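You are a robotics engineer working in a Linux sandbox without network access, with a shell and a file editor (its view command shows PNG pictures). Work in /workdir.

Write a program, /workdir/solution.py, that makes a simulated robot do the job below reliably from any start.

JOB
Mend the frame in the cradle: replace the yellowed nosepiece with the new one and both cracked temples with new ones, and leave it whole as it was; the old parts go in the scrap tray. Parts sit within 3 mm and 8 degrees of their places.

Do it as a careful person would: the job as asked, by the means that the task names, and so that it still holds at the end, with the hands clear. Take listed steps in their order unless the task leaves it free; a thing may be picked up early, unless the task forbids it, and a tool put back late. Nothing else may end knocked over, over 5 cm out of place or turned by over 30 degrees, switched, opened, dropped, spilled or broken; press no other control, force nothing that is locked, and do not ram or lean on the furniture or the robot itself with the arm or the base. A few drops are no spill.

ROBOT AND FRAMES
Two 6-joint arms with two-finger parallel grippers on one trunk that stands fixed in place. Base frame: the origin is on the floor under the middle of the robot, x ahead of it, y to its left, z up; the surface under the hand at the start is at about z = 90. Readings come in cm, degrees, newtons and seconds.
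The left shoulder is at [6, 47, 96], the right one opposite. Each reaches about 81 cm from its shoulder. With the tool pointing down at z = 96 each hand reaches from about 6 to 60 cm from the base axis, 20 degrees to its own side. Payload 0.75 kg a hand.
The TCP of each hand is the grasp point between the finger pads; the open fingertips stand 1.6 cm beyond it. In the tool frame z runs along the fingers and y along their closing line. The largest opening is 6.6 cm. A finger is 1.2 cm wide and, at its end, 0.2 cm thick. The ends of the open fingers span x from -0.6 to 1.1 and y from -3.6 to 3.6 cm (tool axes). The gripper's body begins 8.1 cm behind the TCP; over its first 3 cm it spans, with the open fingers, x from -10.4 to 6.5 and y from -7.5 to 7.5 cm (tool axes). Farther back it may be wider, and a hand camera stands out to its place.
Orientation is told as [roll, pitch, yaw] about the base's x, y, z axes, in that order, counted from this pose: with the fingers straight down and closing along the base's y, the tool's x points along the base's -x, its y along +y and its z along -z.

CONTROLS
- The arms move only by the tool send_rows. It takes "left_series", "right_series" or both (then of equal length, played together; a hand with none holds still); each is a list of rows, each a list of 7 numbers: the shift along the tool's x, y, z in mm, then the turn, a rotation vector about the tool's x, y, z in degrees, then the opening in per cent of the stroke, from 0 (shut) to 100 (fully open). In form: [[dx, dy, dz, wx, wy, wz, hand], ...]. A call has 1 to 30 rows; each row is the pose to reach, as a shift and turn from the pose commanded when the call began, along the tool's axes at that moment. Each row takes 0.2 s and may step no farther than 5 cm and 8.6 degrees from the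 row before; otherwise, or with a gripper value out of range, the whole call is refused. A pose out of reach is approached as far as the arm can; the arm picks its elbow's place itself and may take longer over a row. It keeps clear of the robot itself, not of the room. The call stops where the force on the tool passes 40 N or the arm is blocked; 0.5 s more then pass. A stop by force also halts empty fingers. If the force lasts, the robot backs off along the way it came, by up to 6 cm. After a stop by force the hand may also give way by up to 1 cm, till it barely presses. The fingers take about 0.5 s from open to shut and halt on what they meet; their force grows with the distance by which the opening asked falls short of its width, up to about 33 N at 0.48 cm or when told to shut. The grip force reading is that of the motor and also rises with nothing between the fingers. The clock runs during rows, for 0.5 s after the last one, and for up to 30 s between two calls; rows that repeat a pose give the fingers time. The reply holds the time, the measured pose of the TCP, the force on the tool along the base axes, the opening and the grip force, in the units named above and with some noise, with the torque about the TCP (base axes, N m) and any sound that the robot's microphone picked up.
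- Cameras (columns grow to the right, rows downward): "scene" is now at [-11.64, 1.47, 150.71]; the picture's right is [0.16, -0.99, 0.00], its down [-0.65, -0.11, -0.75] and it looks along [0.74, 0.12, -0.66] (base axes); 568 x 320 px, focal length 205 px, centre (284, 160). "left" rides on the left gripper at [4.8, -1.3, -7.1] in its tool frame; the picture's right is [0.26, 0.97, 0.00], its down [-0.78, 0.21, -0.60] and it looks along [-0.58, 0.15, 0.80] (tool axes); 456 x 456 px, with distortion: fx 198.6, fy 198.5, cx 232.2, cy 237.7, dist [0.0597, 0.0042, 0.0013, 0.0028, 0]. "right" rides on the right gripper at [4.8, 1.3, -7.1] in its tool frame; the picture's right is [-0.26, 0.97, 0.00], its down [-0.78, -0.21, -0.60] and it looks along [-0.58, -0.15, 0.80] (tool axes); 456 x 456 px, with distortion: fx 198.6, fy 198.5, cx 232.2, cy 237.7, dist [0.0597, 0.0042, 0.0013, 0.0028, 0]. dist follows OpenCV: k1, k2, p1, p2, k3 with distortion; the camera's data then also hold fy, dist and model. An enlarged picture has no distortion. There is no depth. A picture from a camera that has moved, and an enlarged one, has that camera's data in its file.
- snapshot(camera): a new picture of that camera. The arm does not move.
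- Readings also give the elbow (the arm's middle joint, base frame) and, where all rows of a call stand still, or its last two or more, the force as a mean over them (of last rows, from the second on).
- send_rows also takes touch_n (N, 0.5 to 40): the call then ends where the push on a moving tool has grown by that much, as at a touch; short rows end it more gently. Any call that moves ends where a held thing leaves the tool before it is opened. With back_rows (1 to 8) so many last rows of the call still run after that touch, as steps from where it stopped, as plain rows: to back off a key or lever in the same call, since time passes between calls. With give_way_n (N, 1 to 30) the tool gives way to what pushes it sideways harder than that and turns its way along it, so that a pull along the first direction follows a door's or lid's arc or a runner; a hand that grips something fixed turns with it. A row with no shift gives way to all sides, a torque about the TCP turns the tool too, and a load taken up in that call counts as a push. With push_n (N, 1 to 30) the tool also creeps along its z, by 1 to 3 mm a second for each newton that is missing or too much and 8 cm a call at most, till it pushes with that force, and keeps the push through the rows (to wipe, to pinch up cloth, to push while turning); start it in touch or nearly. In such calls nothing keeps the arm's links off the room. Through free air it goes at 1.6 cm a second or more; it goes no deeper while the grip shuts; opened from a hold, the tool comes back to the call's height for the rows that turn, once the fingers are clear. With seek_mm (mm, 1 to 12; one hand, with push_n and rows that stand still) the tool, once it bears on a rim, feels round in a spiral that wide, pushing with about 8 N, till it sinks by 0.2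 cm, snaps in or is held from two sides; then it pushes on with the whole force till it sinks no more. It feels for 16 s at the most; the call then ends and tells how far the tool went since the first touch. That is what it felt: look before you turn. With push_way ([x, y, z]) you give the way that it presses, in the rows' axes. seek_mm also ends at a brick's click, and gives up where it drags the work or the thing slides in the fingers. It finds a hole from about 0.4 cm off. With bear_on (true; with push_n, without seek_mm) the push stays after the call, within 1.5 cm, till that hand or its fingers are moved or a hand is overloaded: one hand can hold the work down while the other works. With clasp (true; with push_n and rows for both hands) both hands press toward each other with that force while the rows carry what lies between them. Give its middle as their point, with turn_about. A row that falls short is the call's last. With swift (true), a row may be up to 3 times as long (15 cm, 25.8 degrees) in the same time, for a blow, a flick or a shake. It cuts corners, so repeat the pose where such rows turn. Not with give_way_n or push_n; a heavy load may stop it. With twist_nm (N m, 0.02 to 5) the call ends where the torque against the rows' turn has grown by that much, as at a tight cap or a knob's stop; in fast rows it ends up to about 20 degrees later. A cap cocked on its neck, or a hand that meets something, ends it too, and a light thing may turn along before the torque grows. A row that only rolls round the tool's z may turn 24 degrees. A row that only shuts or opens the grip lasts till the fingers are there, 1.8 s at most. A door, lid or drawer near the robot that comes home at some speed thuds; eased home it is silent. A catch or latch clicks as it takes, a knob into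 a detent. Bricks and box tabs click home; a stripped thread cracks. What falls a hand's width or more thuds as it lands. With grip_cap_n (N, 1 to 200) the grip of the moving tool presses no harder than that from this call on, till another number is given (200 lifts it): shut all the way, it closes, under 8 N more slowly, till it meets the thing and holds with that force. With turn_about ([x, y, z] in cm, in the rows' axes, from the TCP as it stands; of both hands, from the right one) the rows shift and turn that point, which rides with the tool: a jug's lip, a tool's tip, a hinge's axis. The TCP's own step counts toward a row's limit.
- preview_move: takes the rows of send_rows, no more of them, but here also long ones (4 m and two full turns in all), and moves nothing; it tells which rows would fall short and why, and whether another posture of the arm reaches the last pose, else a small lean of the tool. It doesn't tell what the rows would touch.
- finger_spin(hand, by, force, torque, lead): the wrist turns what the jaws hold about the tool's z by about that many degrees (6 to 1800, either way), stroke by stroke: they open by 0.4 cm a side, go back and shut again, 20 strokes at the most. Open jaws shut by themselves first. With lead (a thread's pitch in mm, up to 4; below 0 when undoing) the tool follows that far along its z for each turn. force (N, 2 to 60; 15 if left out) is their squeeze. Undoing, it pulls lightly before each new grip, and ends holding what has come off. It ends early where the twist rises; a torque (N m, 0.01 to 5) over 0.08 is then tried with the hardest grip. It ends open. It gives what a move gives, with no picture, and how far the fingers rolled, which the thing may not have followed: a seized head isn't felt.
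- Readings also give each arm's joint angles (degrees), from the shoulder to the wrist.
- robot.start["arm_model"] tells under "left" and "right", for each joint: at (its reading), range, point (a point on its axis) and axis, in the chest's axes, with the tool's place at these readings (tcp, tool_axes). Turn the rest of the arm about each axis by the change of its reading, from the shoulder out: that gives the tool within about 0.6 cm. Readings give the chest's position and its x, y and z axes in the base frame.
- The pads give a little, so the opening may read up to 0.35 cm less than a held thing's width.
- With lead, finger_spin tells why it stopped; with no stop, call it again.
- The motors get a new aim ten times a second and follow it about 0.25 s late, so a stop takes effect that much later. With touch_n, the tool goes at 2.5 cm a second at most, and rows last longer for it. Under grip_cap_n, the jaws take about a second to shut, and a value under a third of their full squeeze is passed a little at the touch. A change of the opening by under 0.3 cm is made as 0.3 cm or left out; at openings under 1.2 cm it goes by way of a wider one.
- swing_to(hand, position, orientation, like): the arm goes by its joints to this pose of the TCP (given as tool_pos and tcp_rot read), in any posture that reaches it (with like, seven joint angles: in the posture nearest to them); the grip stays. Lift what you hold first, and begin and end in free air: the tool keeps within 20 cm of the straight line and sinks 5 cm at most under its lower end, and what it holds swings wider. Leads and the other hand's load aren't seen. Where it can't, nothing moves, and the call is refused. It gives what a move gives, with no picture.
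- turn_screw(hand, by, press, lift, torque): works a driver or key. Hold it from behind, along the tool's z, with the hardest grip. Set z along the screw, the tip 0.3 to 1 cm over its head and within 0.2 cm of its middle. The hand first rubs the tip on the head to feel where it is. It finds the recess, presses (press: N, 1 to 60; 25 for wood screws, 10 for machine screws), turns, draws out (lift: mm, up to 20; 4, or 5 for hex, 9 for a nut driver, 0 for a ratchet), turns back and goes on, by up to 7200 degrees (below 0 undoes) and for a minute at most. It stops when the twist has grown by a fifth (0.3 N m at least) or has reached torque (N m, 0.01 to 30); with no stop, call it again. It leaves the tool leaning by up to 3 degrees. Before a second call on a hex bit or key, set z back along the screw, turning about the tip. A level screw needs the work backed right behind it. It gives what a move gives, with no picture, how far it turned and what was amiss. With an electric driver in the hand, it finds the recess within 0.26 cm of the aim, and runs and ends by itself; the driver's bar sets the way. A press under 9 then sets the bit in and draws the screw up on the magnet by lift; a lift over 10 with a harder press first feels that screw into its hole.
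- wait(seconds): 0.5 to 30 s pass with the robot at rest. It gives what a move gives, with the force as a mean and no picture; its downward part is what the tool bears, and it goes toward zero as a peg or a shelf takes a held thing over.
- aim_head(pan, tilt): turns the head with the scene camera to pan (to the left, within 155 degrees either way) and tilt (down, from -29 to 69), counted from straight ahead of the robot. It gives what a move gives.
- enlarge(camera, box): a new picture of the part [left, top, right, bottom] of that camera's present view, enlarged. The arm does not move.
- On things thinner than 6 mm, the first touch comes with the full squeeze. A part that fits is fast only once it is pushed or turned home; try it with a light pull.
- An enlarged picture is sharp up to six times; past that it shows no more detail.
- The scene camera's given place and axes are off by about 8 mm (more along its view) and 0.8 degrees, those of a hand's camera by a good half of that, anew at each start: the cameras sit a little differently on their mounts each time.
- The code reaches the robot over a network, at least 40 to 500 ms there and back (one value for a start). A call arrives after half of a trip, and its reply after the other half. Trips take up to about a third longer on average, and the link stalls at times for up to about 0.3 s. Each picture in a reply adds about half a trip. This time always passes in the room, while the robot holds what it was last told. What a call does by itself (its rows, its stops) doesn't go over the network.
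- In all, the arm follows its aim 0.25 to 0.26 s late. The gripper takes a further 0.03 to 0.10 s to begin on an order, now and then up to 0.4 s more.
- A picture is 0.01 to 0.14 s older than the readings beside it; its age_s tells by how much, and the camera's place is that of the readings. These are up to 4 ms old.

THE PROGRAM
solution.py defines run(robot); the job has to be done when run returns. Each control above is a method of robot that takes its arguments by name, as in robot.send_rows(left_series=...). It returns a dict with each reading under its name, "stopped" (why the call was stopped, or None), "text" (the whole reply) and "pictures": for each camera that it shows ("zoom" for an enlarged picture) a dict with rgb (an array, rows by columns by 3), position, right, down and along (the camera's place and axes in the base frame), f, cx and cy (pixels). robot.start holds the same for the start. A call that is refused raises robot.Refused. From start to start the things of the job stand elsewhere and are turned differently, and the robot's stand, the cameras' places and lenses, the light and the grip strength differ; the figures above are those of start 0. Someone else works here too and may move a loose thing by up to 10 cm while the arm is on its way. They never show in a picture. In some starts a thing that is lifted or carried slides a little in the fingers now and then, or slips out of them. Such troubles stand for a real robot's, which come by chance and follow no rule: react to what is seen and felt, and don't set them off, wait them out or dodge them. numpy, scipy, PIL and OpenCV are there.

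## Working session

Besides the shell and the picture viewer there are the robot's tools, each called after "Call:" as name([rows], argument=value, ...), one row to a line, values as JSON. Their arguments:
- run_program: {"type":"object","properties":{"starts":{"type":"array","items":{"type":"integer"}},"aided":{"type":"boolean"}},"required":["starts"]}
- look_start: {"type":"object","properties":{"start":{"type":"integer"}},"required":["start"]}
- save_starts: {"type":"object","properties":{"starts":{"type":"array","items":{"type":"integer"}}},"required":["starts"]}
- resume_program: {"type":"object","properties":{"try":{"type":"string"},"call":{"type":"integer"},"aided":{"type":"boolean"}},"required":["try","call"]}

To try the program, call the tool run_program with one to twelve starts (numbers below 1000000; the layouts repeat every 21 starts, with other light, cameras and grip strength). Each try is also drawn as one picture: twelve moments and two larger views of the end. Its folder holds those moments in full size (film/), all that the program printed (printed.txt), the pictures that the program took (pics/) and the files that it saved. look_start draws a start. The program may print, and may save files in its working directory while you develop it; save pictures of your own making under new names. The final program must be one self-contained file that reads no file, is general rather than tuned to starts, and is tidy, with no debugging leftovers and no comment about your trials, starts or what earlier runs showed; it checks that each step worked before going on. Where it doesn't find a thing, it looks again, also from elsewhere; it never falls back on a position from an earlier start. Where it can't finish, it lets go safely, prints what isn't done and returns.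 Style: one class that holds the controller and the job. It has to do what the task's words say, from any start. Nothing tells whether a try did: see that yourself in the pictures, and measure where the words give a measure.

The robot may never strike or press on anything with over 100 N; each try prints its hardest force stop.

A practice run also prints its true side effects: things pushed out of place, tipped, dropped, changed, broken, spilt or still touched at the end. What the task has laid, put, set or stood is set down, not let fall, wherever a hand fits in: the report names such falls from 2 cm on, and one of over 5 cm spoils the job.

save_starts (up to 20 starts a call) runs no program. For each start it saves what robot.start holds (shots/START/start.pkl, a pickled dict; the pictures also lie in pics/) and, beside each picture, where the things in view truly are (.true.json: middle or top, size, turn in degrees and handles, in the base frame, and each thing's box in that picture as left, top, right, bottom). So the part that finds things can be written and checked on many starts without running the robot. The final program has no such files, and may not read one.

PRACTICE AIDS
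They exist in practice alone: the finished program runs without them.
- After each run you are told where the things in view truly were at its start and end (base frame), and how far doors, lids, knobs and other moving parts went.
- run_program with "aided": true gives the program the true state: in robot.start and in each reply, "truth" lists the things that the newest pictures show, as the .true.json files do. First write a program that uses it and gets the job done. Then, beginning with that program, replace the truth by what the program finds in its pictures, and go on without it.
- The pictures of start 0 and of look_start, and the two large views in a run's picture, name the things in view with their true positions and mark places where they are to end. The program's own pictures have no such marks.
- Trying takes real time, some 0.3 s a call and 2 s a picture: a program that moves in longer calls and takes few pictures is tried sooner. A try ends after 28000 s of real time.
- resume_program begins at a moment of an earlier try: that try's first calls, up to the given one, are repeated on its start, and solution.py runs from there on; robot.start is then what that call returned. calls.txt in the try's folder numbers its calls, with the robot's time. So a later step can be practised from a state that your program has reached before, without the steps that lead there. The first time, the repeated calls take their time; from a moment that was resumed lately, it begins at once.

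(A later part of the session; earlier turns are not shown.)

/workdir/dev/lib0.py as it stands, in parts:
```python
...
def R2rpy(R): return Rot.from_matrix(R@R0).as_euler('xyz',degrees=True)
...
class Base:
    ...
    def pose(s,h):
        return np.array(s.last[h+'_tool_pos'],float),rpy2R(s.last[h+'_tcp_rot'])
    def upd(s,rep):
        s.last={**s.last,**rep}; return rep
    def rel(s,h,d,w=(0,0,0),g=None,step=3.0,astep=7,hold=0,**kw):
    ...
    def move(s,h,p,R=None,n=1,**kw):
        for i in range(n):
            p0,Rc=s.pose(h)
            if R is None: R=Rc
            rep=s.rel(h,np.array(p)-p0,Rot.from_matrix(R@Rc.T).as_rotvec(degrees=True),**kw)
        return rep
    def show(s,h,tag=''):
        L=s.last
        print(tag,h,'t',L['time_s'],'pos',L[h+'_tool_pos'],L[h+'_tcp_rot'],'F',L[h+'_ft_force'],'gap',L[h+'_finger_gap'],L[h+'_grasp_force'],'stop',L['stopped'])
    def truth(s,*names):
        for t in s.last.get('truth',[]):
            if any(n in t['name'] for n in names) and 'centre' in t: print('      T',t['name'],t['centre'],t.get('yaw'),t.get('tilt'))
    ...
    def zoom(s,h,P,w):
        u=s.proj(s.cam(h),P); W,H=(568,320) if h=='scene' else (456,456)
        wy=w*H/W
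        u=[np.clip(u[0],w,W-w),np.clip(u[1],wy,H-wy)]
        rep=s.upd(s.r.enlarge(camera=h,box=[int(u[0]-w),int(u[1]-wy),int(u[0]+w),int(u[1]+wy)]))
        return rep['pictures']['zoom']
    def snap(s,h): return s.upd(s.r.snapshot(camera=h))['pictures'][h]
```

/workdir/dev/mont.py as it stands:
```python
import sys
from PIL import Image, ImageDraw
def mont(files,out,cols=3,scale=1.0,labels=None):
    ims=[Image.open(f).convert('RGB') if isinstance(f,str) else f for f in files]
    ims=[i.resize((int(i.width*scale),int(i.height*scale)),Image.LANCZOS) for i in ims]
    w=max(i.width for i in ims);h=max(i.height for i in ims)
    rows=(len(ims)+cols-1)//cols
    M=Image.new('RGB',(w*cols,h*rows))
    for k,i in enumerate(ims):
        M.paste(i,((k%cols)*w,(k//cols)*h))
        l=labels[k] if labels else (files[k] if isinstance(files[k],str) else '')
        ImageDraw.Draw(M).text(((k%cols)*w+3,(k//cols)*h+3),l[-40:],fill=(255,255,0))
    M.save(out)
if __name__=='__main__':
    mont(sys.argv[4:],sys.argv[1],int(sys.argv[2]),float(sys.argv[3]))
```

View /workdir/dev/m.png

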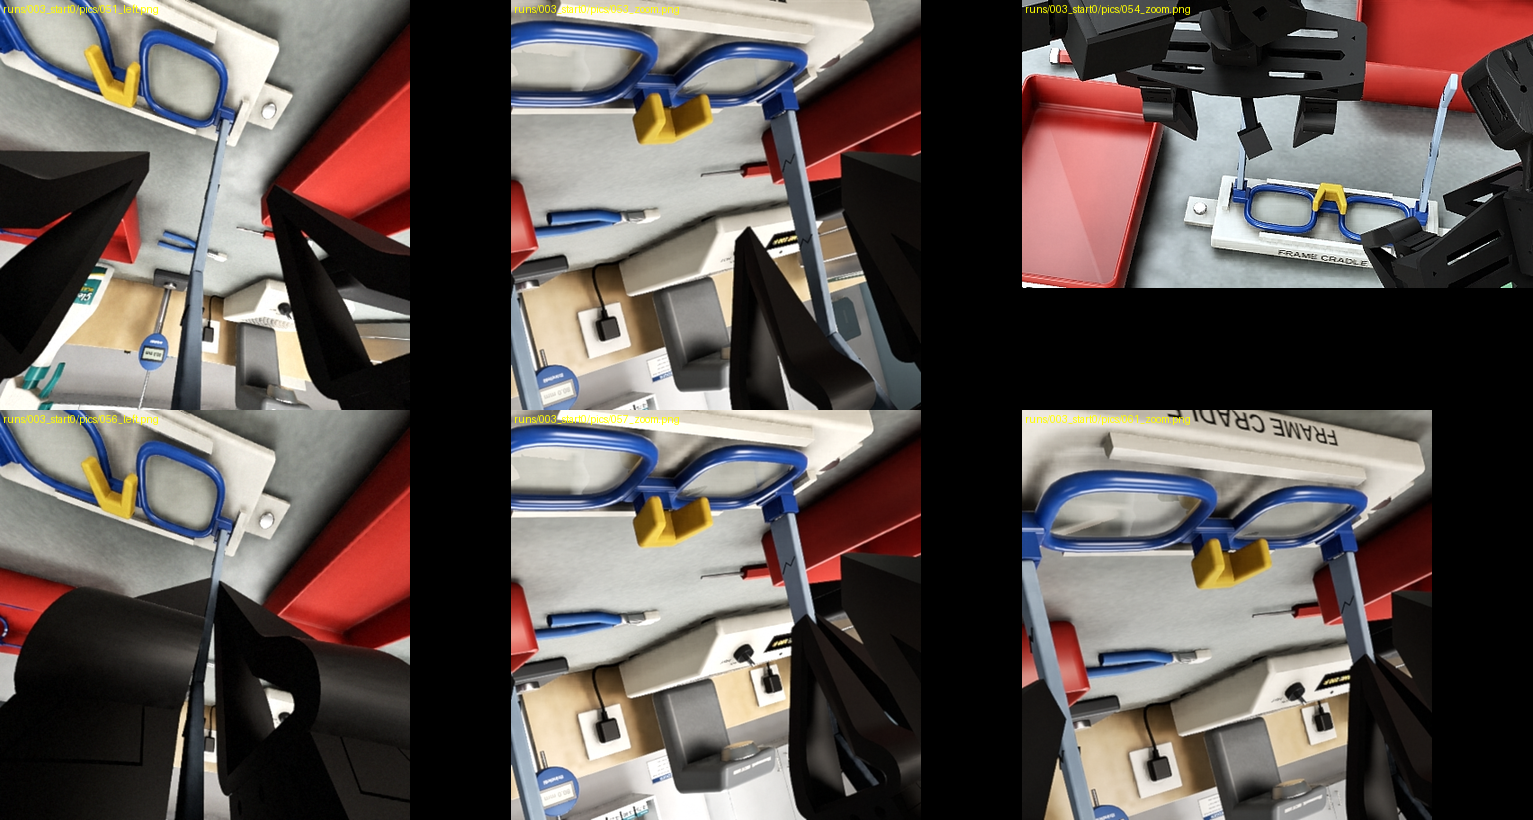

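```bash
cd /workdir; cat dev/lib0.py > solution.py; cat >> solution.py <<'E'
def run(robot):
    b=Base(robot)
    cam=b.cam('scene'); out=[]
    C=np.array([33,8,122.])
    v=C-cam['position']; v/=np.linalg.norm(v)
    a=np.array([0,-1.,0]); a-=v*(a@v); a/=np.linalg.norm(a)
    c=np.cross(v,a)
    b.move('right',[25,-40,112])
    for name,x,z,g in (('x',-v,a,100),('x0',-v,a,0),('y',c,a,0),('y1',c,a,100),('-x',v,a,100),('z',None,None,100)):
        if x is None:
            z=-v*0.8+a*0.6; x=c
        R=np.stack([x,np.cross(z,x),z],1)
        P=C+z*9
        try:
            b.upd(robot.swing_to(hand='left',position=[float(t) for t in P],orientation=[float(t) for t in R2rpy(R)]))
        except robot.Refused as e:
            print(name,e); continue
        b.rel('left',[0,0,0],g=g,hold=2); b.show('left',name); print(b.last['left_joint angles'])
        z=b.zoom('scene',C,75)
        out.append((name,b.pose('left'),z))
    pickle.dump(out,open('grip.pkl','wb'))
E
```

```text
(no output)
```

Call:
run_program(starts=[0])

```text
start 0: the program ran to its end; ended at 24 s after 19 calls; force stops 0; side effects: none; picture: runs/004_start0/film.png
truly, at the start (base frame, cm): glasses front middle [40.0, -1.0, 91.8], turned -90.0 degrees; new nosepiece middle [49.3, -25.4, 90.6], turned 81.0 degrees; new temple middle [39.6, -15.2, 97.9], turned -103.0 degrees; new temple middle [38.5, -19.9, 97.9], turned -103.0 degrees; cracked temple middle [39.9, 5.4, 98.9], turned -90.0 degrees; cracked temple middle [39.9, -7.3, 98.9], turned -90.0 degrees; scrap tray top [39.5, 17.5, 90.4], turned -90.0 degrees; spares board middle [35.6, -16.8, 91.7], turned -103.0 degrees; scrap tray middle [39.5, 17.5, 91.7], turned -90.0 degrees; blue round glasses left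 temple middle [55.4, -14.5, 92.9], turned to 0.0 degrees (shut 85.0, open 0.0); optical screwdriver middle [54.7, 17.4, 90.5], turned -84.0 degrees; glasses middle [62.0, -22.0, 92.5], turned 0.0 degrees; job tray middle [62.0, -14.0, 92.1], turned 0.0 degrees; right bench top drawer middle [41.6, -2.0, 77.3], slid to -0.0 (shut 0.0, open 29.0); black glasses case lid middle [57.0, 36.0, 94.6], turned to -0.0 degrees (shut 0.0, open 105.0); blue round glasses right temple middle [68.6, -14.5, 92.9], turned to 0.0 degrees (shut 85.0, open 0.0)
truly, at the end (base frame, cm): glasses front middle [40.0, -1.0, 91.8], turned -90.0 degrees; new nosepiece middle [49.3, -25.4, 90.6], turned 81.0 degrees; new temple middle [39.6, -15.2, 97.9], turned -103.0 degrees; new temple middle [38.5, -19.9, 97.9], turned -103.0 degrees; cracked temple middle [39.9, 5.4, 98.9], turned -90.0 degrees; cracked temple middle [39.9, -7.3, 98.9], turned -90.0 degrees; scrap tray top [39.5, 17.5, 90.4], turned -90.0 degrees; spares board middle [35.6, -16.8, 91.7], turned -103.0 degrees; scrap tray middle [39.5, 17.5, 91.7], turned -90.0 degrees; blue round glasses left temple middle [55.4, -14.5, 92.9], turned to 0.0 degrees (shut 85.0, open 0.0)
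truly, parts that move: blue round glasses left temple turns from 85 (shut) to 0 (open) degrees: 0 at the start, 0 to 0 on the way, 0 at the end; right bench top drawer slides from 0 (shut) to 290 (open) mm: -0 at the start, -0 to -0 on the way, -0 at the end; black glasses case lid turns from 0 (shut) to 105 (open) degrees: -0 at the start, -0 to -0 on the way, -0 at the end; blue round glasses right temple turns from 85 (shut) to 0 (open) degrees: 0 at the start, 0 to 0 on the way, 0 at the end; nose pad pliers arm turns from 0 (shut) to 25 (open) degrees: -0 at the start, -0 to -0 on the way, -0 at the end
x left t 6.3 pos [34.14, -1.55, 119.59] [-83.3, 33.5, 9.0] F [6.2, -7.5, 2.5] gap 6.6 0.0 stop None
[47.5, 6.3, 0.0, 90.7, 90.0, 37.0, 29.4]
x0 left t 9.4 pos [34.33, -1.47, 119.61] [-83.3, 33.1, 9.6] F [6.4, -7.3, 0.7] gap 0.0 25.7 stop None
[47.5, 6.1, 0.0, 90.8, 90.1, 36.4, 29.1]
y left t 13.3 pos [34.18, -1.43, 119.56] [-80.2, -55.5, -2.6] F [4.9, -5.4, 0.0] gap 0.0 25.5 stop None
[47.5, 6.1, 0.0, 91.0, 90.1, 36.7, -60.3]
y1 left t 16.4 pos [34.23, -1.4, 119.58] [-79.9, -56.3, -2.7] F [1.6, -2.9, -2.7] gap 6.6 0.0 stop None
[47.5, 6.0, 0.0, 91.1, 90.1, 36.6, -61.0]
-x left t 20.2 pos [34.17, -1.42, 119.58] [83.2, -33.7, -170.6] F [2.7, -3.6, 0.1] gap 6.6 0.1 stop None
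[47.5, 6.0, 0.0, 91.1, 89.9, 36.7, -150.3]
z left t 24.0 pos [27.58, 1.4, 124.45] [-133.8, -56.7, -2.0] F [-7.1, 5.8, -2.3] gap 6.6 0.1 stop None
[43.2, 21.5, 0.0, 77.8, 112.4, 91.2, -74.3]
```

```bash
cd /workdir; ls runs/004_start0; cat > dev/g1.py <<'E'
import pickle,numpy as np,cv2,sys
sys.path.insert(0,'dev')
from lib0 import *
from mont import mont
out=pickle.load(open('runs/004_start0/grip.pkl','rb'))
ims=[]
for name,(p,R),z in out:
    if name not in('x','x0','y','-x'): continue
    # rectify onto the tool plane, 28 px per cm
    s=26; W,H=24*s,24*s
    uu,vv=np.meshgrid(np.arange(W),np.arange(H))
    zz=uu/s-21; aa=vv/s-12
    ax=1 if 'x' in name else 0
    P=p+zz[...,None]*R[:,2]+aa[...,None]*R[:,ax]
    d=P-z['position']; dz=d@z['along']
    mx=(z['cx']+z['f']*(d@z['right'])/dz).astype('f4'); my=(z['cy']+z['f']*(d@z['down'])/dz).astype('f4')
    im=cv2.remap((255*(z['rgb']/255.)**.5).astype('u1'),mx,my,cv2.INTER_CUBIC)
    for k in range(-20,4,2):
        cv2.line(im,((k+21)*s,0),((k+21)*s,H),(0,255,0),1); cv2.putText(im,str(k),((k+21)*s+2,H-4),0,.4,(255,0,0))
    for k in range(-12,13,2):
        cv2.line(im,(0,(k+12)*s),(W,(k+12)*s),(0,255,0),1); cv2.putText(im,str(k),(2,(k+12)*s-2),0,.4,(255,0,0))
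    ims.append(Image.fromarray(im))
mont(ims,'dev/m.png',2,1,['x','x0','y','-x'])
E
python3 dev/g1.py
```

```text
calls.txt
film
film.png
grip.pkl
pics
printed.txt
solution.py
```

View /workdir/dev/m.png

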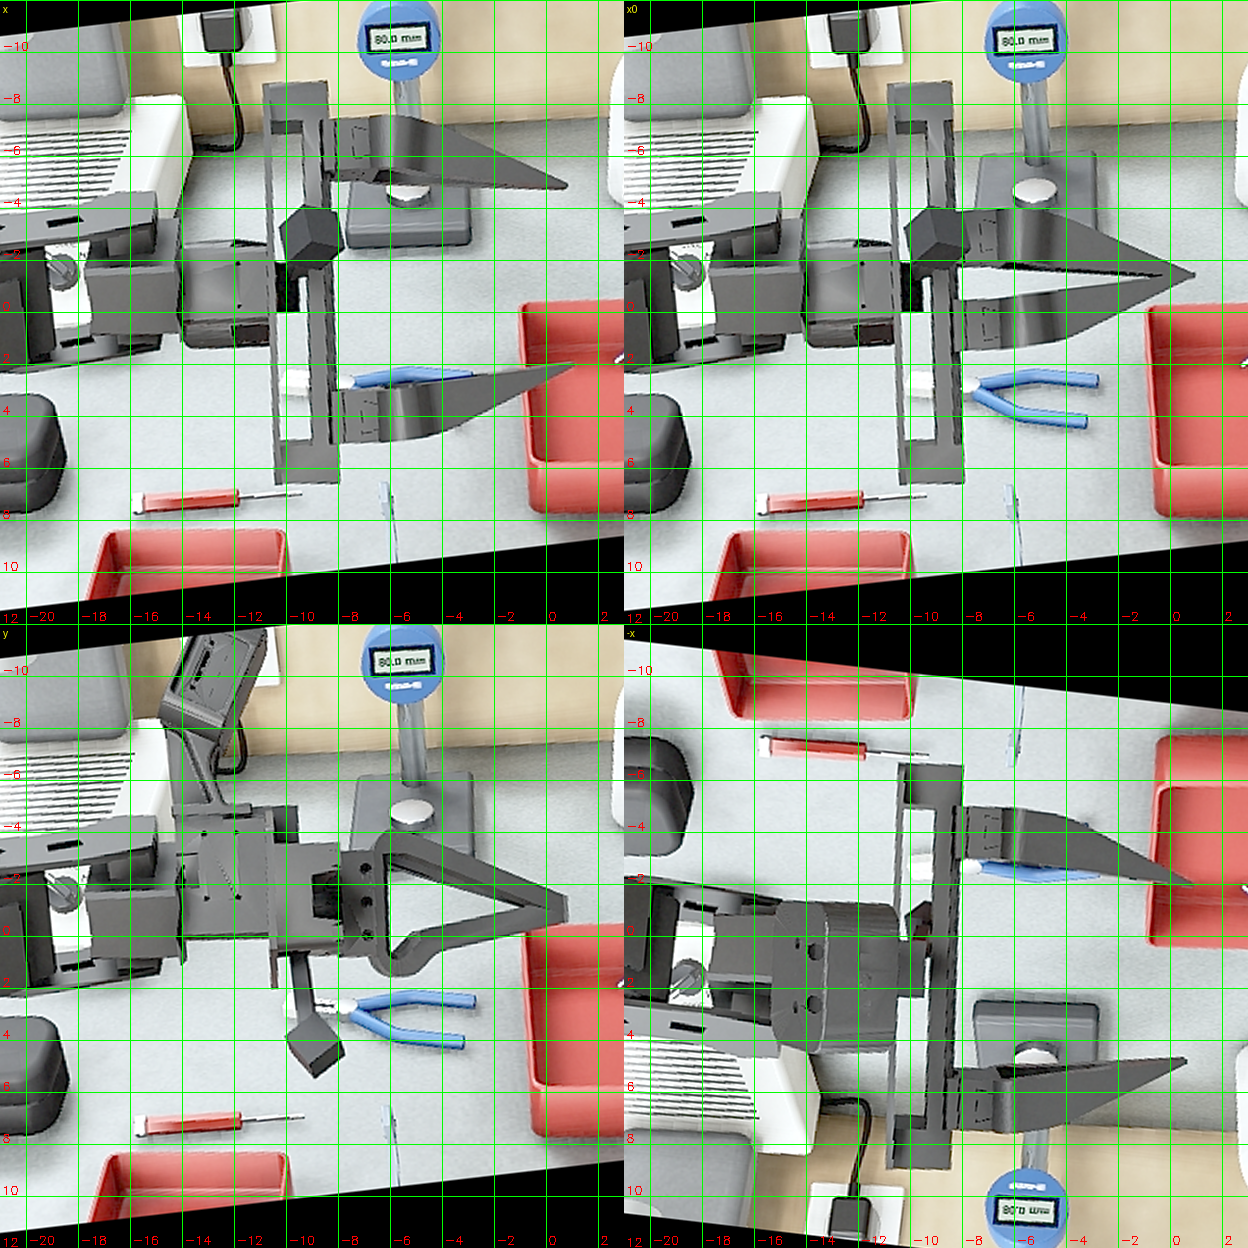

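```bash
cd /workdir; cat > dev/kin.py <<'E'
import numpy as np
from scipy.spatial.transform import Rotation as Rot
R0=np.diag([-1.,1,-1])
UP=np.array([0,0,1.])
def rx(a): c,s=np.cos(np.radians(a)),np.sin(np.radians(a)); return np.array([[1,0,0],[0,c,-s],[0,s,c]])
def ry(a): c,s=np.cos(np.radians(a)),np.sin(np.radians(a)); return np.array([[c,0,s],[0,1,0],[-s,0,c]])
def rz(a): c,s=np.cos(np.radians(a)),np.sin(np.radians(a)); return np.array([[c,-s,0],[s,c,0],[0,0,1]])
def ori(yaw,tilt=0,spin=0): return rz(yaw)@ry(-tilt)@R0@rz(spin)
SH={'left':np.array([6,47,96.]),'right':np.array([6,-47,96.])}
L1,L2,L3,CR=30.594,30.0,19.98,11.31
LO=np.array([-175,-104,2,-175,-105,-175.]);HI=np.array([175,70,178,175,126,175.])
def ik(h,p,R):
    w=p-L3*R[:,2]-SH[h]; r=np.hypot(w[0],w[1])
    c=(w@w-L1*L1-L2*L2)/(2*L1*L2)
    if abs(c)>1: return None
    b=np.arccos(c); a=np.degrees(np.arctan2(r,w[2])-np.arctan2(L2*np.sin(b),L1+L2*np.cos(b))); b=np.degrees(b)
    q1=np.degrees(np.arctan2(w[1],w[0]))
    M=(rz(q1)@ry(a+b)).T@R
    return np.array([q1,a-CR,b+CR,*np.degrees([np.arctan2(M[1,2],M[0,2]),np.arccos(np.clip(M[2,2],-1,1)),np.arctan2(M[2,1],-M[2,0])])])
def fk(h,q):
    A=rz(q[0]); e=SH[h]+L1*(A@ry(q[1]+CR))[:,2]; F=A@ry(q[1]+q[2]); w=e+L2*F[:,2]
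    R=F@rz(q[3])@ry(q[4])@rz(q[5]); return w+L3*R[:,2],R,e,w
def boxes(h,gap):
    sg=-1 if h=='left' else 1
    B=[(-2.6,3.3,-7.6,7.6,-10.4,-7.5),(-3.7,1.5,-2.1,2.1,-14,-10),(-10.7,-3.5,-2.3,2.3,-14.4,-9.8),(3.3,6.6,sg*1.4-1.3,sg*1.4+1.3,-9.5,-6.9),(-2.8,2.8,-3,3,-22.5,-14)]
    zs=[1.6,0.8,0,-1,-2,-3.2,-4.5,-7.5]
    for a,b in zip(zs[:-1],zs[1:]):
        m=1.6-(a+b)/2; wx=min(2.8,.55+.34*m); t=min(2.5,.2+.37*m); x0=max(0,.25-.04*m)
        for s in (1,-1):
            y=sorted([s*gap/2,s*(gap/2+t)])
            B.append((x0-wx,x0+wx,y[0],y[1],b,a))
    B=np.array(B); return (B[:,0::2]+B[:,1::2])/2,(B[:,1::2]-B[:,0::2])/2
def surf(h,gap,step=1.3):
    c,e=boxes(h,gap); P=[]
    for ci,ei in zip(c,e):
        n=np.ceil(2*ei/step).astype(int)+1
        g=np.stack(np.meshgrid(*[np.linspace(-1,1,k) for k in n],indexing='ij'),-1).reshape(-1,3)
        g=g[(np.abs(g)>.999).sum(1)>=2]
        P.append(ci+g*ei)
    return np.concatenate(P)
def dist(bx,p,R,P):
    c,e=bx; d=np.abs(((P-p)@R)[:,None,:]-c)-e
    return (np.linalg.norm(np.maximum(d,0),axis=2)+np.minimum(d.max(2),0)).min()
def temple_pts(foot,yaw):
    P=[(0,0,z) for z in np.arange(0,10,.7)]+[(-2.5*t,0,10+3.8*t) for t in np.linspace(0,1,7)]
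    return np.array(P)@rz(yaw).T+foot
E
cat > dev/plan1.py <<'E'
import sys,json,glob; sys.path.insert(0,'dev')
from kin import *
def things(s):
    T={}
    for f in glob.glob(f'shots/{s}/pics/*.true.json'):
        for t in json.load(open(f))['things']:
            if 'centre' in t and t['centre'] not in [x['centre'] for x in T.get(t['name'],[])]: T.setdefault(t['name'],[]).append(t)
    return T
def ok(h,p,R):
    q=ik(h,p,R)
    return q is not None and q[2]>CR+16 and q[1]<68 and 12<q[4]<122 and abs(q[3])<165 and abs(q[5])<165
SF={(h,g):surf(h,g) for h in SH for g in (0,2.5)}; BX={(h,g):boxes(h,g) for h in SH for g in (0,2.5)}
if __name__=='__main__':
  for s in (0,2,6,8,12,17):
    T=things(s); C=np.array(T['glasses front'][0]['centre']); C[2]=90
    new=[temple_pts(np.array(t['centre'])+rz(t['yaw']+90)@[1.2,0,-6.9],t['yaw']+90) for t in T['new temple']]
    old={sd:temple_pts(C+[1.1,6.35*sd,1.9],0) for sd in (1,-1)}
    for sd,other in ((1,True),(1,False),(-1,True),(-1,False)):
      for H,Pl in (('right','left'),('left','right')):
        obs=np.concatenate(new+([old[-sd]] if other else []))
        holds=[]
        for yh in (4.5,3,1.8,-1.8):
          for yaw in range(-90,91,15):
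            for tilt in (0,15,30,45,55,65,72):
              for spin in (0,45,-45,90,-90,180):
                R=ori(yaw,tilt,spin); p=C+[0.6,yh*sd,2.3]-1.6*R[:,2]
                if not ok(H,p,R): continue
                S=SF[H,0]@R.T+p
                if S[SF[H,0][:,2]<-3][:,2].min()<92.2: continue
                d=dist(BX[H,0],p,R,np.concatenate([obs,old[sd]]))-.3
                if d>1: holds.append((d,yh,yaw,tilt,spin,p,R,S))
        pulls=[]
        for z in (6.5,8.5,10.5):
          for yaw in (0,90,-90,180):
            for tilt in (0,15,30,45,60,75):
              for spin in (0,180):
                R=ori(yaw,tilt,spin); p=C+[1.1,6.35*sd,z]-.7*R[:,2]
                if not (ok(Pl,p,R) and ok(Pl,p+[0,0,3],R)): continue
                if (SF[Pl,2.5]@R.T+p)[:,2].min()<93.5: continue
                d=min(dist(BX[Pl,2.5],p,R,obs)-.3,dist(BX[Pl,2.5],p,R,old[sd])+.5)
                if d>1: pulls.append((d,z,yaw,tilt,spin,p,R))
        best={}
        for h_ in holds:
            for p_ in pulls:
                d=dist(BX[Pl,2.5],p_[5],p_[6],h_[7][::3])
                sc=min(d,h_[0]+1,3)-.005*h_[3]-.003*p_[3]
                if sc>best.get(h_[1],(-9,))[0]: best[h_[1]]=(sc,round(d,1),round(h_[0],1),h_[2:5],p_[1:5])
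        print(s,C[:2],'side',sd,'other' if other else 'alone','hold',H,len(holds),len(pulls),{k:tuple(map(lambda x:x if isinstance(x,tuple) else float(x),v[1:])) for k,v in list(best.items())[:2]},flush=True)
E
time python3 dev/plan1.py
```

```text
0 [40. -1.] side 1 other hold right 43 34 {4.5: (2.2, 1.1, (45, 45, -90), (8.5, -90, 45, 0)), 3: (3.0, 1.7, (30, 45, -90), (8.5, -90, 45, 0))}
0 [40. -1.] side 1 other hold left 38 11 {4.5: (-0.6, 1.1, (30, 45, 0), (8.5, 0, 45, 180)), 3: (-0.4, 1.4, (30, 45, 90), (10.5, 0, 60, 0))}
0 [40. -1.] side 1 alone hold right 223 34 {4.5: (2.7, 1.3, (60, 45, -90), (8.5, -90, 45, 0)), 3: (3.1, 2.8, (60, 45, 45), (6.5, -90, 30, 0))}
0 [40. -1.] side 1 alone hold left 70 21 {4.5: (-0.2, 1.1, (15, 45, -45), (10.5, 90, 45, 0)), 3: (-0.0, 1.6, (15, 45, 0), (10.5, 90, 60, 180))}
0 [40. -1.] side -1 other hold right 39 7 {4.5: (-1.0, 1.1, (-30, 45, 0), (10.5, 0, 75, 0)), 3: (-0.7, 1.5, (-15, 45, 180), (10.5, 0, 60, 180))}
0 [40. -1.] side -1 other hold left 43 28 {4.5: (1.5, 1.2, (-30, 45, 45), (10.5, 0, 0, 180)), 3: (0.8, 2.3, (-15, 45, 180), (10.5, 180, 0, 0))}
0 [40. -1.] side -1 alone hold right 87 19 {4.5: (-0.4, 1.1, (-45, 45, -90), (10.5, -90, 45, 0)), 3: (0.1, 1.6, (-15, 45, 0), (10.5, -90, 75, 0))}
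0 [40. -1.] side -1 alone hold left 268 28 {4.5: (1.7, 1.2, (-75, 45, 45), (10.5, 0, 0, 180)), 3: (2.8, 2.7, (-75, 45, 45), (10.5, 0, 0, 180))}
2 [40. 19.] side 1 other hold right 0 54 {}
2 [40. 19.] side 1 other hold left 43 0 {}
2 [40. 19.] side 1 alone hold right 15 59 {-1.8: (3.9, 4.2, (45, 45, 45), (10.5, 0, 0, 0))}
2 [40. 19.] side 1 alone hold left 261 0 {}
2 [40. 19.] side -1 other hold right 0 34 {}
2 [40. 19.] side -1 other hold left 45 0 {}
2 [40. 19.] side -1 alone hold right 0 47 {}
2 [40. 19.] side -1 alone hold left 259 0 {}
6 [45. 19.] side 1 other hold right 0 48 {}
6 [45. 19.] side 1 other hold left 41 0 {}
6 [45. 19.] side 1 alone hold right 0 52 {}
6 [45. 19.] side 1 alone hold left 194 0 {}
6 [45. 19.] side -1 other hold right 0 26 {}
6 [45. 19.] side -1 other hold left 43 0 {}
6 [45. 19.] side -1 alone hold right 0 39 {}
6 [45. 19.] side -1 alone hold left 278 0 {}
8 [40.  9.] side 1 other hold right 21 48 {4.5: (2.2, 1.2, (30, 45, -45), (10.5, 180, 15, 0)), 3: (3.0, 1.7, (30, 45, -90), (8.5, -90, 45, 0))}
8 [40.  9.] side 1 other hold left 42 0 {}
8 [40.  9.] side 1 alone hold right 166 48 {4.5: (2.6, 1.4, (75, 45, 90), (8.5, -90, 45, 0)), 3: (3.1, 2.2, (30, 45, -45), (10.5, 180, 15, 0))}
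8 [40.  9.] side 1 alone hold left 220 5 {4.5: (-0.3, 1.1, (15, 45, -45), (10.5, 90, 60, 180)), 3: (-0.0, 1.6, (15, 45, 0), (10.5, 90, 60, 180))}
8 [40.  9.] side -1 other hold right 14 19 {4.5: (-0.4, 1.1, (0, 45, 45), (8.5, 0, 15, 0)), 1.8: (-0.1, 1.1, (15, 45, 180), (10.5, 0, 30, 0))}
8 [40.  9.] side -1 other hold left 45 13 {4.5: (1.3, 1.1, (-45, 45, 90), (6.5, 90, 30, 0)), 3: (1.8, 1.4, (-30, 45, -90), (6.5, 90, 30, 0))}
8 [40.  9.] side -1 alone hold right 14 32 {4.5: (-0.4, 1.1, (0, 45, 45), (8.5, 0, 15, 0)), 1.8: (0.3, 1.3, (15, 45, 0), (10.5, -90, 60, 0))}
8 [40.  9.] side -1 alone hold left 283 13 {4.5: (2.1, 1.4, (-75, 45, -90), (6.5, 90, 30, 0)), 3: (3.1, 2.7, (-90, 45, 45), (6.5, 90, 30, 0))}
12 [45. -6.] side 1 other hold right 46 26 {4.5: (2.2, 1.1, (45, 45, -90), (8.5, -90, 45, 0)), 3: (3.0, 1.7, (30, 45, -90), (8.5, -90, 45, 0))}
12 [45. -6.] side 1 other hold left 15 13 {4.5: (-0.8, 1.1, (0, 45, -45), (10.5, 0, 45, 180)), 1.8: (-0.5, 1.8, (0, 45, 180), (10.5, 0, 45, 0))}
12 [45. -6.] side 1 alone hold right 271 26 {4.5: (2.6, 1.4, (75, 45, 90), (8.5, -90, 45, 0)), 3: (3.1, 2.8, (60, 45, 45), (6.5, -90, 30, 0))}
12 [45. -6.] side 1 alone hold left 16 24 {4.5: (-0.2, 1.1, (15, 45, -45), (10.5, 90, 45, 0)), 1.8: (-0.0, 1.3, (-15, 45, 0), (10.5, 90, 60, 0))}
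12 [45. -6.] side -1 other hold right 42 0 {}
12 [45. -6.] side -1 other hold left 21 24 {4.5: (0.7, 1.2, (-30, 45, 45), (8.5, 0, 0, 0)), 3: (0.6, 2.3, (-15, 45, 180), (10.5, 0, 15, 0))}
12 [45. -6.] side -1 alone hold right 110 5 {4.5: (-0.5, 1.1, (-30, 45, 0), (8.5, -90, 75, 0)), 3: (0.1, 1.6, (-15, 45, 0), (10.5, -90, 75, 0))}
12 [45. -6.] side -1 alone hold left 183 24 {4.5: (1.1, 1.2, (-75, 45, 45), (8.5, 0, 0, 180)), 3: (2.4, 2.4, (-90, 45, 180), (10.5, 0, 45, 180))}
17 [40. 14.] side 1 other hold right 2 52 {-1.8: (3.2, 1.3, (15, 45, 0), (6.5, -90, 30, 0))}
17 [40. 14.] side 1 other hold left 42 0 {}
17 [40. 14.] side 1 alone hold right 79 54 {4.5: (2.7, 1.3, (60, 45, -90), (8.5, -90, 45, 0)), 3: (3.2, 2.7, (45, 45, -45), (10.5, 180, 15, 0))}
17 [40. 14.] side 1 alone hold left 260 1 {4.5: (-0.7, 1.2, (15, 45, 45), (8.5, 90, 75, 0)), 3: (-0.6, 1.4, (15, 45, -45), (8.5, 90, 75, 0))}
17 [40. 14.] side -1 other hold right 2 29 {1.8: (0.1, 1.1, (15, 45, 180), (10.5, 180, 0, 0))}
17 [40. 14.] side -1 other hold left 44 9 {4.5: (2.4, 1.1, (-30, 45, 0), (10.5, 90, 45, 0)), 3: (3.1, 1.7, (-30, 45, 90), (10.5, 90, 45, 0))}
17 [40. 14.] side -1 alone hold right 2 42 {1.8: (0.3, 1.3, (15, 45, 0), (10.5, -90, 60, 0))}
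17 [40. 14.] side -1 alone hold left 267 9 {4.5: (2.8, 1.4, (-75, 45, -90), (8.5, 90, 45, 0)), 3: (4.1, 2.7, (-90, 45, 0), (8.5, 90, 45, 0))}
real	0m18.825s
user	0m18.918s
sys	0m0.052s
```

```bash
cd /workdir; cat > dev/lib1.py <<'E'
class B1(Base):
    def q(s,h): return ik(h,*s.pose(h))
    def path(s,h,poses,g=None,hold=0,**kw):
        """poses are absolute; the command is taken to be at the reading"""
        if g is not None: s.grip[h]=g
        for i in range(0,len(poses),26):
            p0,Rc=s.pose(h); P=poses[i:i+26]
            rows=[[*map(float,Rc.T@(p-p0)*10),*map(float,Rot.from_matrix(Rc.T@R).as_rotvec(degrees=True)),s.grip[h]] for p,R in P]
            rep=s.upd(s.r.send_rows(**{h+'_series':rows+rows[-1:]*hold},**kw)); s.note(rep)
        return rep
    def note(s,rep):
        for l in rep['text'].split('\n'):
            if not l.startswith(('time_s','left_','right_','chest','head pan')) and 'joints allow' not in l: print('   >>',l)
    def joints(s,h,p,R,**kw):
        q0=s.q(h); q1=ik(h,np.array(p,float),R); n=int(np.ceil(np.abs(q1-q0).max()/3.0))+1
        return s.path(h,[fk(h,q0+(q1-q0)*k/n)[:2] for k in range(1,n+1)],**kw)
    def send(s,**kw):
        rep=s.upd(s.r.send_rows(**kw)); s.note(rep); return rep
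E
cat dev/lib0.py dev/kin.py dev/lib1.py > dev/L.py; cp dev/L.py solution.py; cat >> solution.py <<'E'
def run(robot):
    b=B1(robot); C=np.array([40,-1,90.])
    Rh=ori(30,45,-90); tip=C+[0.3,3.2,2.0]; ph=tip-1.6*Rh[:,2]
    Rp=ori(-90,45,0); pp=C+[1.1,6.35,8.5]-.7*Rp[:,2]
    b.joints('left',pp-7*Rp[:,2]+[0,3,3],Rp,g=45); b.move('left',pp-7*Rp[:,2],Rp)
    b.joints('right',[25,-15,112],ori(30,30,-45),g=0)
    b.joints('right',ph-9*Rh[:,2]+[-3,0,0],Rh)
    b.move('right',ph+[0,0,2],Rh,n=2); b.show('right')
    b.move('right',ph+[0,0,1],Rh,n=1); b.show('right')
    b.zoom('left',C+[0,3,2],70)
    way=[float(v) for v in Rh.T@[0,0,-1]]
    b.send(right_series=[[0,0,0,0,0,0,0]]*10,push_n=25,push_way=way,bear_on=True); b.show('right')
    b.zoom('left',C+[0,3,2],70); b.truth('front')
    b.move('left',pp,Rp,n=2); b.show('left'); b.snap('left')
    b.rel('left',[0,0,0],g=0,hold=3); b.show('left')
    for i in range(14):
        b.rel('left',[0,0,.3]); b.show('left'); print('      R',b.last['right_tool_pos'],b.last['right_ft_force'])
        if i%3==2: b.zoom('right',C+[1.1,6.35,3],50); b.truth('front','cracked')
E
```

```text
(no output)
```

Call:
run_program(starts=[0], aided=true)

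```text
start 0: the program ran to its end; ended at 46 s after 33 calls; force stops 0; side effects: mend left old is still touched; mend nose old is still touched; picture: runs/005_start0/film.png
truly, at the start (base frame, cm): glasses front middle [40.0, -1.0, 91.8], turned -90.0 degrees; new nosepiece middle [49.3, -25.4, 90.6], turned 81.0 degrees; new temple middle [39.6, -15.2, 97.9], turned -103.0 degrees; new temple middle [38.5, -19.9, 97.9], turned -103.0 degrees; cracked temple middle [39.9, 5.4, 98.9], turned -90.0 degrees; cracked temple middle [39.9, -7.3, 98.9], turned -90.0 degrees; scrap tray top [39.5, 17.5, 90.4], turned -90.0 degrees; spares board middle [35.6, -16.8, 91.7], turned -103.0 degrees; scrap tray middle [39.5, 17.5, 91.7], turned -90.0 degrees; blue round glasses left temple middle [55.4, -14.5, 92.9], turned to 0.0 degrees (shut 85.0, open 0.0); optical screwdriver middle [54.7, 17.4, 90.5], turned -84.0 degrees; glasses middle [62.0, -22.0, 92.5], turned 0.0 degrees; job tray middle [62.0, -14.0, 92.1], turned 0.0 degrees; right bench top drawer middle [41.6, -2.0, 77.3], slid to -0.0 (shut 0.0, open 29.0); black glasses case lid middle [57.0, 36.0, 94.6], turned to -0.0 degrees (shut 0.0, open 105.0); blue round glasses right temple middle [68.6, -14.5, 92.9], turned to 0.0 degrees (shut 85.0, open 0.0)
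truly, at the end (base frame, cm): glasses front middle [40.1, -0.9, 91.8], turned -90.0 degrees; new nosepiece middle [49.3, -25.4, 90.6], turned 81.0 degrees; new temple middle [39.6, -15.2, 97.9], turned -103.0 degrees; new temple middle [38.5, -19.9, 97.9], turned -103.0 degrees; yellowed nosepiece middle [40.2, -0.9, 92.6], turned -90.0 degrees; cracked temple middle [40.4, 5.2, 101.7], turned -89.0 degrees; cracked temple middle [39.9, -7.3, 98.9], turned -90.0 degrees; scrap tray top [39.5, 17.5, 90.4], turned -90.0 degrees; scrap tray middle [39.5, 17.5, 91.7], turned -90.0 degrees; right bench top drawer middle [41.6, -2.0, 77.3], slid to -0.0 (shut 0.0, open 29.0); spares board middle [35.6, -16.8, 91.7], turned -103.0 degrees; optical screwdriver middle [54.7, 17.4, 90.5], turned -84.0 degrees; nose pad pliers middle [64.7, 8.1, 90.5], turned 80.0 degrees; job tray middle [62.0, -14.0, 92.1], turned 0.0 degrees; nose pad pliers arm middle [66.7, 7.4, 90.5], turned to -0.0 degrees (shut 0.0, open 25.0); glasses middle [62.0, -22.0, 92.5], turned 0.0 degrees
truly, parts that move: blue round glasses left temple turns from 85 (shut) to 0 (open) degrees: 0 at the start, 0 to 0 on the way, 0 at the end; right bench top drawer slides from 0 (shut) to 290 (open) mm: -0 at the start, -0 to -0 on the way, -0 at the end; black glasses case lid turns from 0 (shut) to 105 (open) degrees: -0 at the start, -0 to -0 on the way, -0 at the end; blue round glasses right temple turns from 85 (shut) to 0 (open) degrees: 0 at the start, 0 to 0 on the way, 0 at the end; nose pad pliers arm turns from 0 (shut) to 25 (open) degrees: -0 at the start, -0 to -0 on the way, -0 at the end
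9] gap 0.73 33.3 stop None
      R [39.84, 3.17, 94.31] [-5.9, -6.5, 27.2]
 left t 34.1 pos [40.81, 5.56, 99.2] [-0.6, -44.3, -90.0] F [-9.0, 7.2, -6.1] gap 0.73 32.4 stop None
      R [39.83, 3.19, 94.3] [-6.7, -6.3, 27.4]
      T glasses front [40.1, -0.9, 91.9] -90.0 0
      T cracked temple [40.0, 5.4, 98.9] -90.0 1
      T cracked temple [40.0, -7.3, 98.9] -90.0 0
 left t 35.5 pos [40.78, 5.57, 99.2] [-0.6, -44.0, -90.0] F [-7.4, 5.9, -8.4] gap 0.74 33.6 stop None
      R [39.82, 3.2, 94.29] [-6.5, -6.1, 26.7]
   >> heard: pop
 left t 36.4 pos [40.97, 5.45, 99.7] [-0.7, -44.4, -90.0] F [-2.1, 0.7, -2.7] gap 0.73 33.7 stop None
      R [39.82, 3.21, 94.28] [-6.6, -6.4, 26.8]
 left t 37.4 pos [41.04, 5.4, 100.03] [-0.9, -44.7, -89.8] F [-2.0, 0.9, -4.7] gap 0.73 33.1 stop None
      R [39.82, 3.21, 94.28] [-5.8, -6.9, 27.3]
      T glasses front [40.1, -0.9, 91.8] -90.0 0
      T cracked temple [40.2, 5.2, 99.7] -90.0 1
      T cracked temple [39.9, -7.3, 98.9] -90.0 0
 left t 38.7 pos [41.05, 5.39, 100.15] [-1.2, -44.6, -89.6] F [-1.5, 0.1, -3.9] gap 0.73 32.1 stop None
      R [39.82, 3.21, 94.28] [-6.0, -6.3, 27.0]
 left t 39.7 pos [41.11, 5.38, 100.36] [-1.3, -44.6, -89.3] F [0.1, -0.6, -4.7] gap 0.73 33.3 stop None
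      R [39.82, 3.21, 94.27] [-7.1, -6.3, 27.9]
 left t 40.6 pos [41.12, 5.37, 100.56] [-1.4, -44.5, -89.3] F [-0.5, 0.3, -4.2] gap 0.73 32.9 stop None
      R [39.83, 3.22, 94.27] [-6.9, -7.0, 28.1]
      T glasses front [40.1, -0.9, 91.8] -90.0 0
      T cracked temple [40.4, 5.2, 100.4] -89.0 1
      T cracked temple [39.9, -7.3, 98.9] -90.0 0
 left t 42.0 pos [41.15, 5.38, 100.74] [-1.4, -44.4, -89.3] F [0.6, -0.6, -4.8] gap 0.73 33.0 stop None
      R [39.83, 3.22, 94.27] [-6.5, -6.1, 28.2]
 left t 42.9 pos [41.1, 5.37, 101.1] [-1.5, -44.4, -89.4] F [0.0, -0.6, -5.8] gap 0.73 32.8 stop None
      R [39.83, 3.22, 94.27] [-5.6, -5.8, 27.8]
 left t 43.9 pos [41.14, 5.34, 101.44] [-1.5, -44.4, -89.3] F [-0.1, -0.4, -4.7] gap 0.73 33.2 stop None
      R [39.83, 3.22, 94.27] [-5.8, -6.5, 27.3]
      T glasses front [40.1, -0.9, 91.8] -90.0 0
      T cracked temple [40.3, 5.2, 101.2] -90.0 2
      T cracked temple [39.9, -7.3, 98.9] -90.0 0
 left t 45.2 pos [41.19, 5.33, 101.68] [-1.4, -44.4, -89.3] F [-1.1, -0.1, -4.6] gap 0.73 33.5 stop None
      R [39.83, 3.21, 94.24] [-5.9, -6.3, 27.1]
 left t 46.2 pos [41.2, 5.34, 101.93] [-1.4, -44.4, -89.3] F [1.1, -0.5, -6.2] gap 0.73 32.9 stop None
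      R [39.83, 3.21, 94.24] [-6.6, -5.9, 26.4]
```

```bash
cd /workdir; head -16 runs/005_start0/printed.txt | cut -c1-260;  python3 dev/mont.py dev/m.png 3 0.9 $(ls runs/005_start0/pics/*.png | grep -v 000_| sed -n '1,3p;5,7p')
```

```text
 right t 22.0 pos [39.25, 1.84, 94.97] [-44.8, -0.1, 120.2] F [-3.2, -9.2, 0.0] gap 0.0 25.9 stop None
 right t 23.0 pos [39.46, 1.94, 94.86] [-45.5, -0.4, 120.1] F [0.7, 1.2, 3.8] gap 0.0 25.3 stop None
 right t 26.2 pos [39.73, 2.84, 94.38] [-49.7, -1.5, 121.0] F [-5.6, -5.2, 24.9] gap 0.0 25.6 stop None
      T glasses front [40.1, -1.0, 91.8] -90.0 0
 left t 29.1 pos [41.26, 5.74, 99.16] [0.2, -45.0, -90.0] F [-6.0, 4.4, -0.6] gap 3.0 0.1 stop None
 left t 31.2 pos [41.01, 5.52, 99.21] [-0.2, -45.2, -90.0] F [-6.9, 5.6, 1.2] gap 0.74 33.3 stop None
 left t 32.2 pos [40.93, 5.54, 99.2] [-0.4, -45.0, -89.9] F [-8.2, 7.7, -0.7] gap 0.73 32.9 stop None
      R [39.84, 3.08, 94.32] [-6.5, -8.2, 26.9]
 left t 33.1 pos [40.88, 5.55, 99.2] [-0.5, -44.8, -89.9] F [-6.2, 5.4, -1.9] gap 0.73 33.3 stop None
      R [39.84, 3.17, 94.31] [-5.9, -6.5, 27.2]
 left t 34.1 pos [40.81, 5.56, 99.2] [-0.6, -44.3, -90.0] F [-9.0, 7.2, -6.1] gap 0.73 32.4 stop None
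      R [39.83, 3.19, 94.3] [-6.7, -6.3, 27.4]
      T glasses front [40.1, -0.9, 91.9] -90.0 0
      T cracked temple [40.0, 5.4, 98.9] -90.0 1
      T cracked temple [40.0, -7.3, 98.9] -90.0 0
 left t 35.5 pos [40.78, 5.57, 99.2] [-0.6, -44.0, -90.0] F [-7.4, 5.9, -8.4] gap 0.74 33.6 stop None
```

View /workdir/dev/m.png

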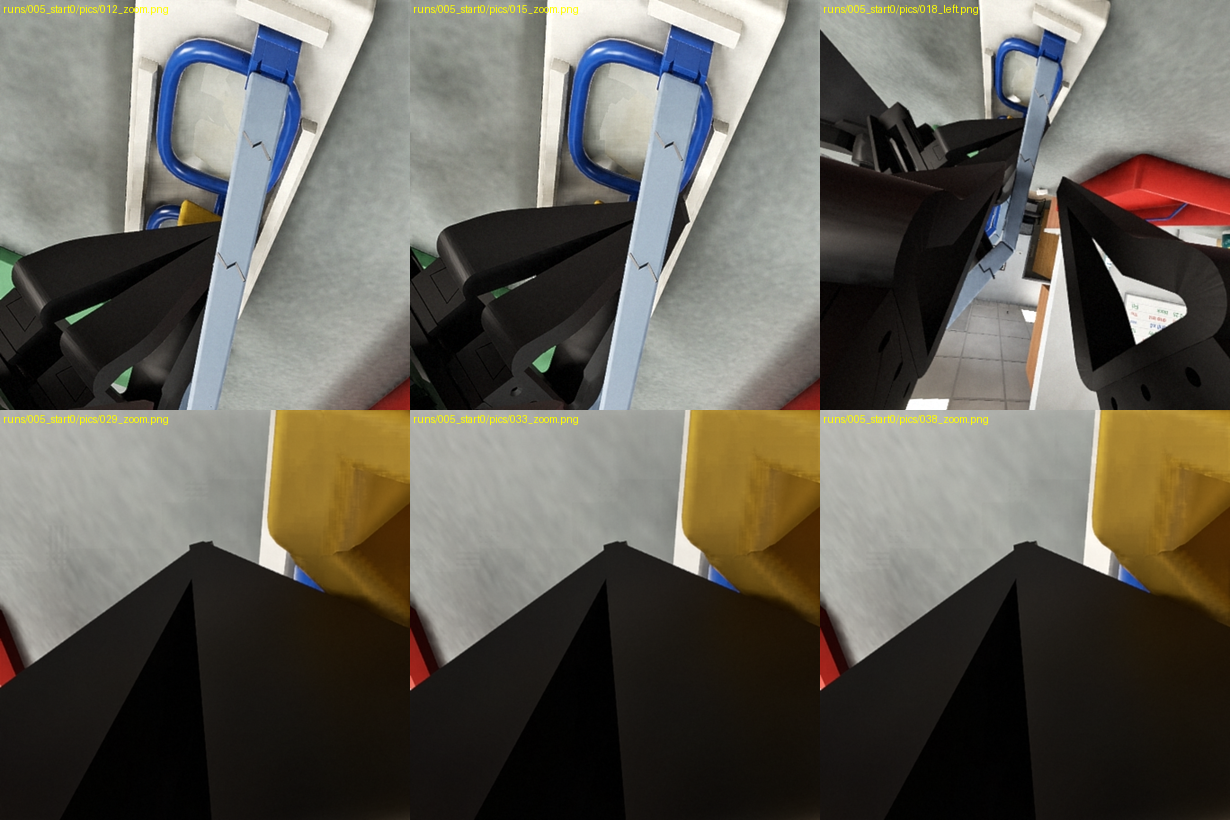

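```bash
cd /workdir; cp dev/L.py solution.py; cat >> solution.py <<'E'
def campose(h,target,yaw,tilt,d,spin=0,off=(0,0)):
    """hand pose whose camera sees target at distance d, in the free part of the view"""
    R=ori(yaw,tilt,spin); sg=1 if h=='left' else -1
    c=np.array([4.8,-1.3*sg,-7.1]); a=np.array([-.18+off[0],.08*sg+off[1],1]); a/=np.linalg.norm(a)
    return np.array(target)-R@(c+a*d),R
def run(robot):
    b=B1(robot); C=np.array([40,-1,90.]); b.grip={'left':0,'right':0}
    b.rel('right',[-3,-2,3]); b.rel('right',[-5,-2,3]); b.rel('right',[0,0,0],g=100,hold=2)
    b.rel('left',[-3,3,0]); b.show('left')
    foot=np.array([38.3,8.3,95]); out=[]
    def look(name,T,yaw,tilt,d,w=38,spin=0,**k):
        p,R=campose('right',T,yaw,tilt,d,spin,**k)
        if ik('right',p,R) is None: print('no',name); return
        b.joints('right',p,R); b.move('right',p,R)
        s=b.snap('right'); z=b.zoom('right',T,w); out.append((name,b.pose('right'),s,z))
    look('foot1',foot,20,55,12)
    look('foot2',foot,-10,55,12)
    b.rel('left',[0,12,6])
    S=C+[1.1,6.35,2.5]
    look('sock1',S,20,45,12)
    look('sock2',S,20,15,12)
    look('sock3',S,40,-5,13)
    N=C+[.3,0,2.6]
    look('nose1',N,0,35,12)
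    look('nose2',N,-10,55,12)
    b.rel('right',[-3,0,12]); b.joints('right',[38,-27,114],ori(30,0))
    N=np.array([49.3,-25.4,90.6])
    look('new0',N,60,0,22)
    b.joints('right',[46,-35,108],ori(90,10))
    look('new1',N,90,10,12)
    look('new2',N,90,55,12)
    look('new3',N,45,55,12)
    look('new4',N,130,50,12)
    pickle.dump(out,open('views.pkl','wb'))
E
```

```text
(no output)
```

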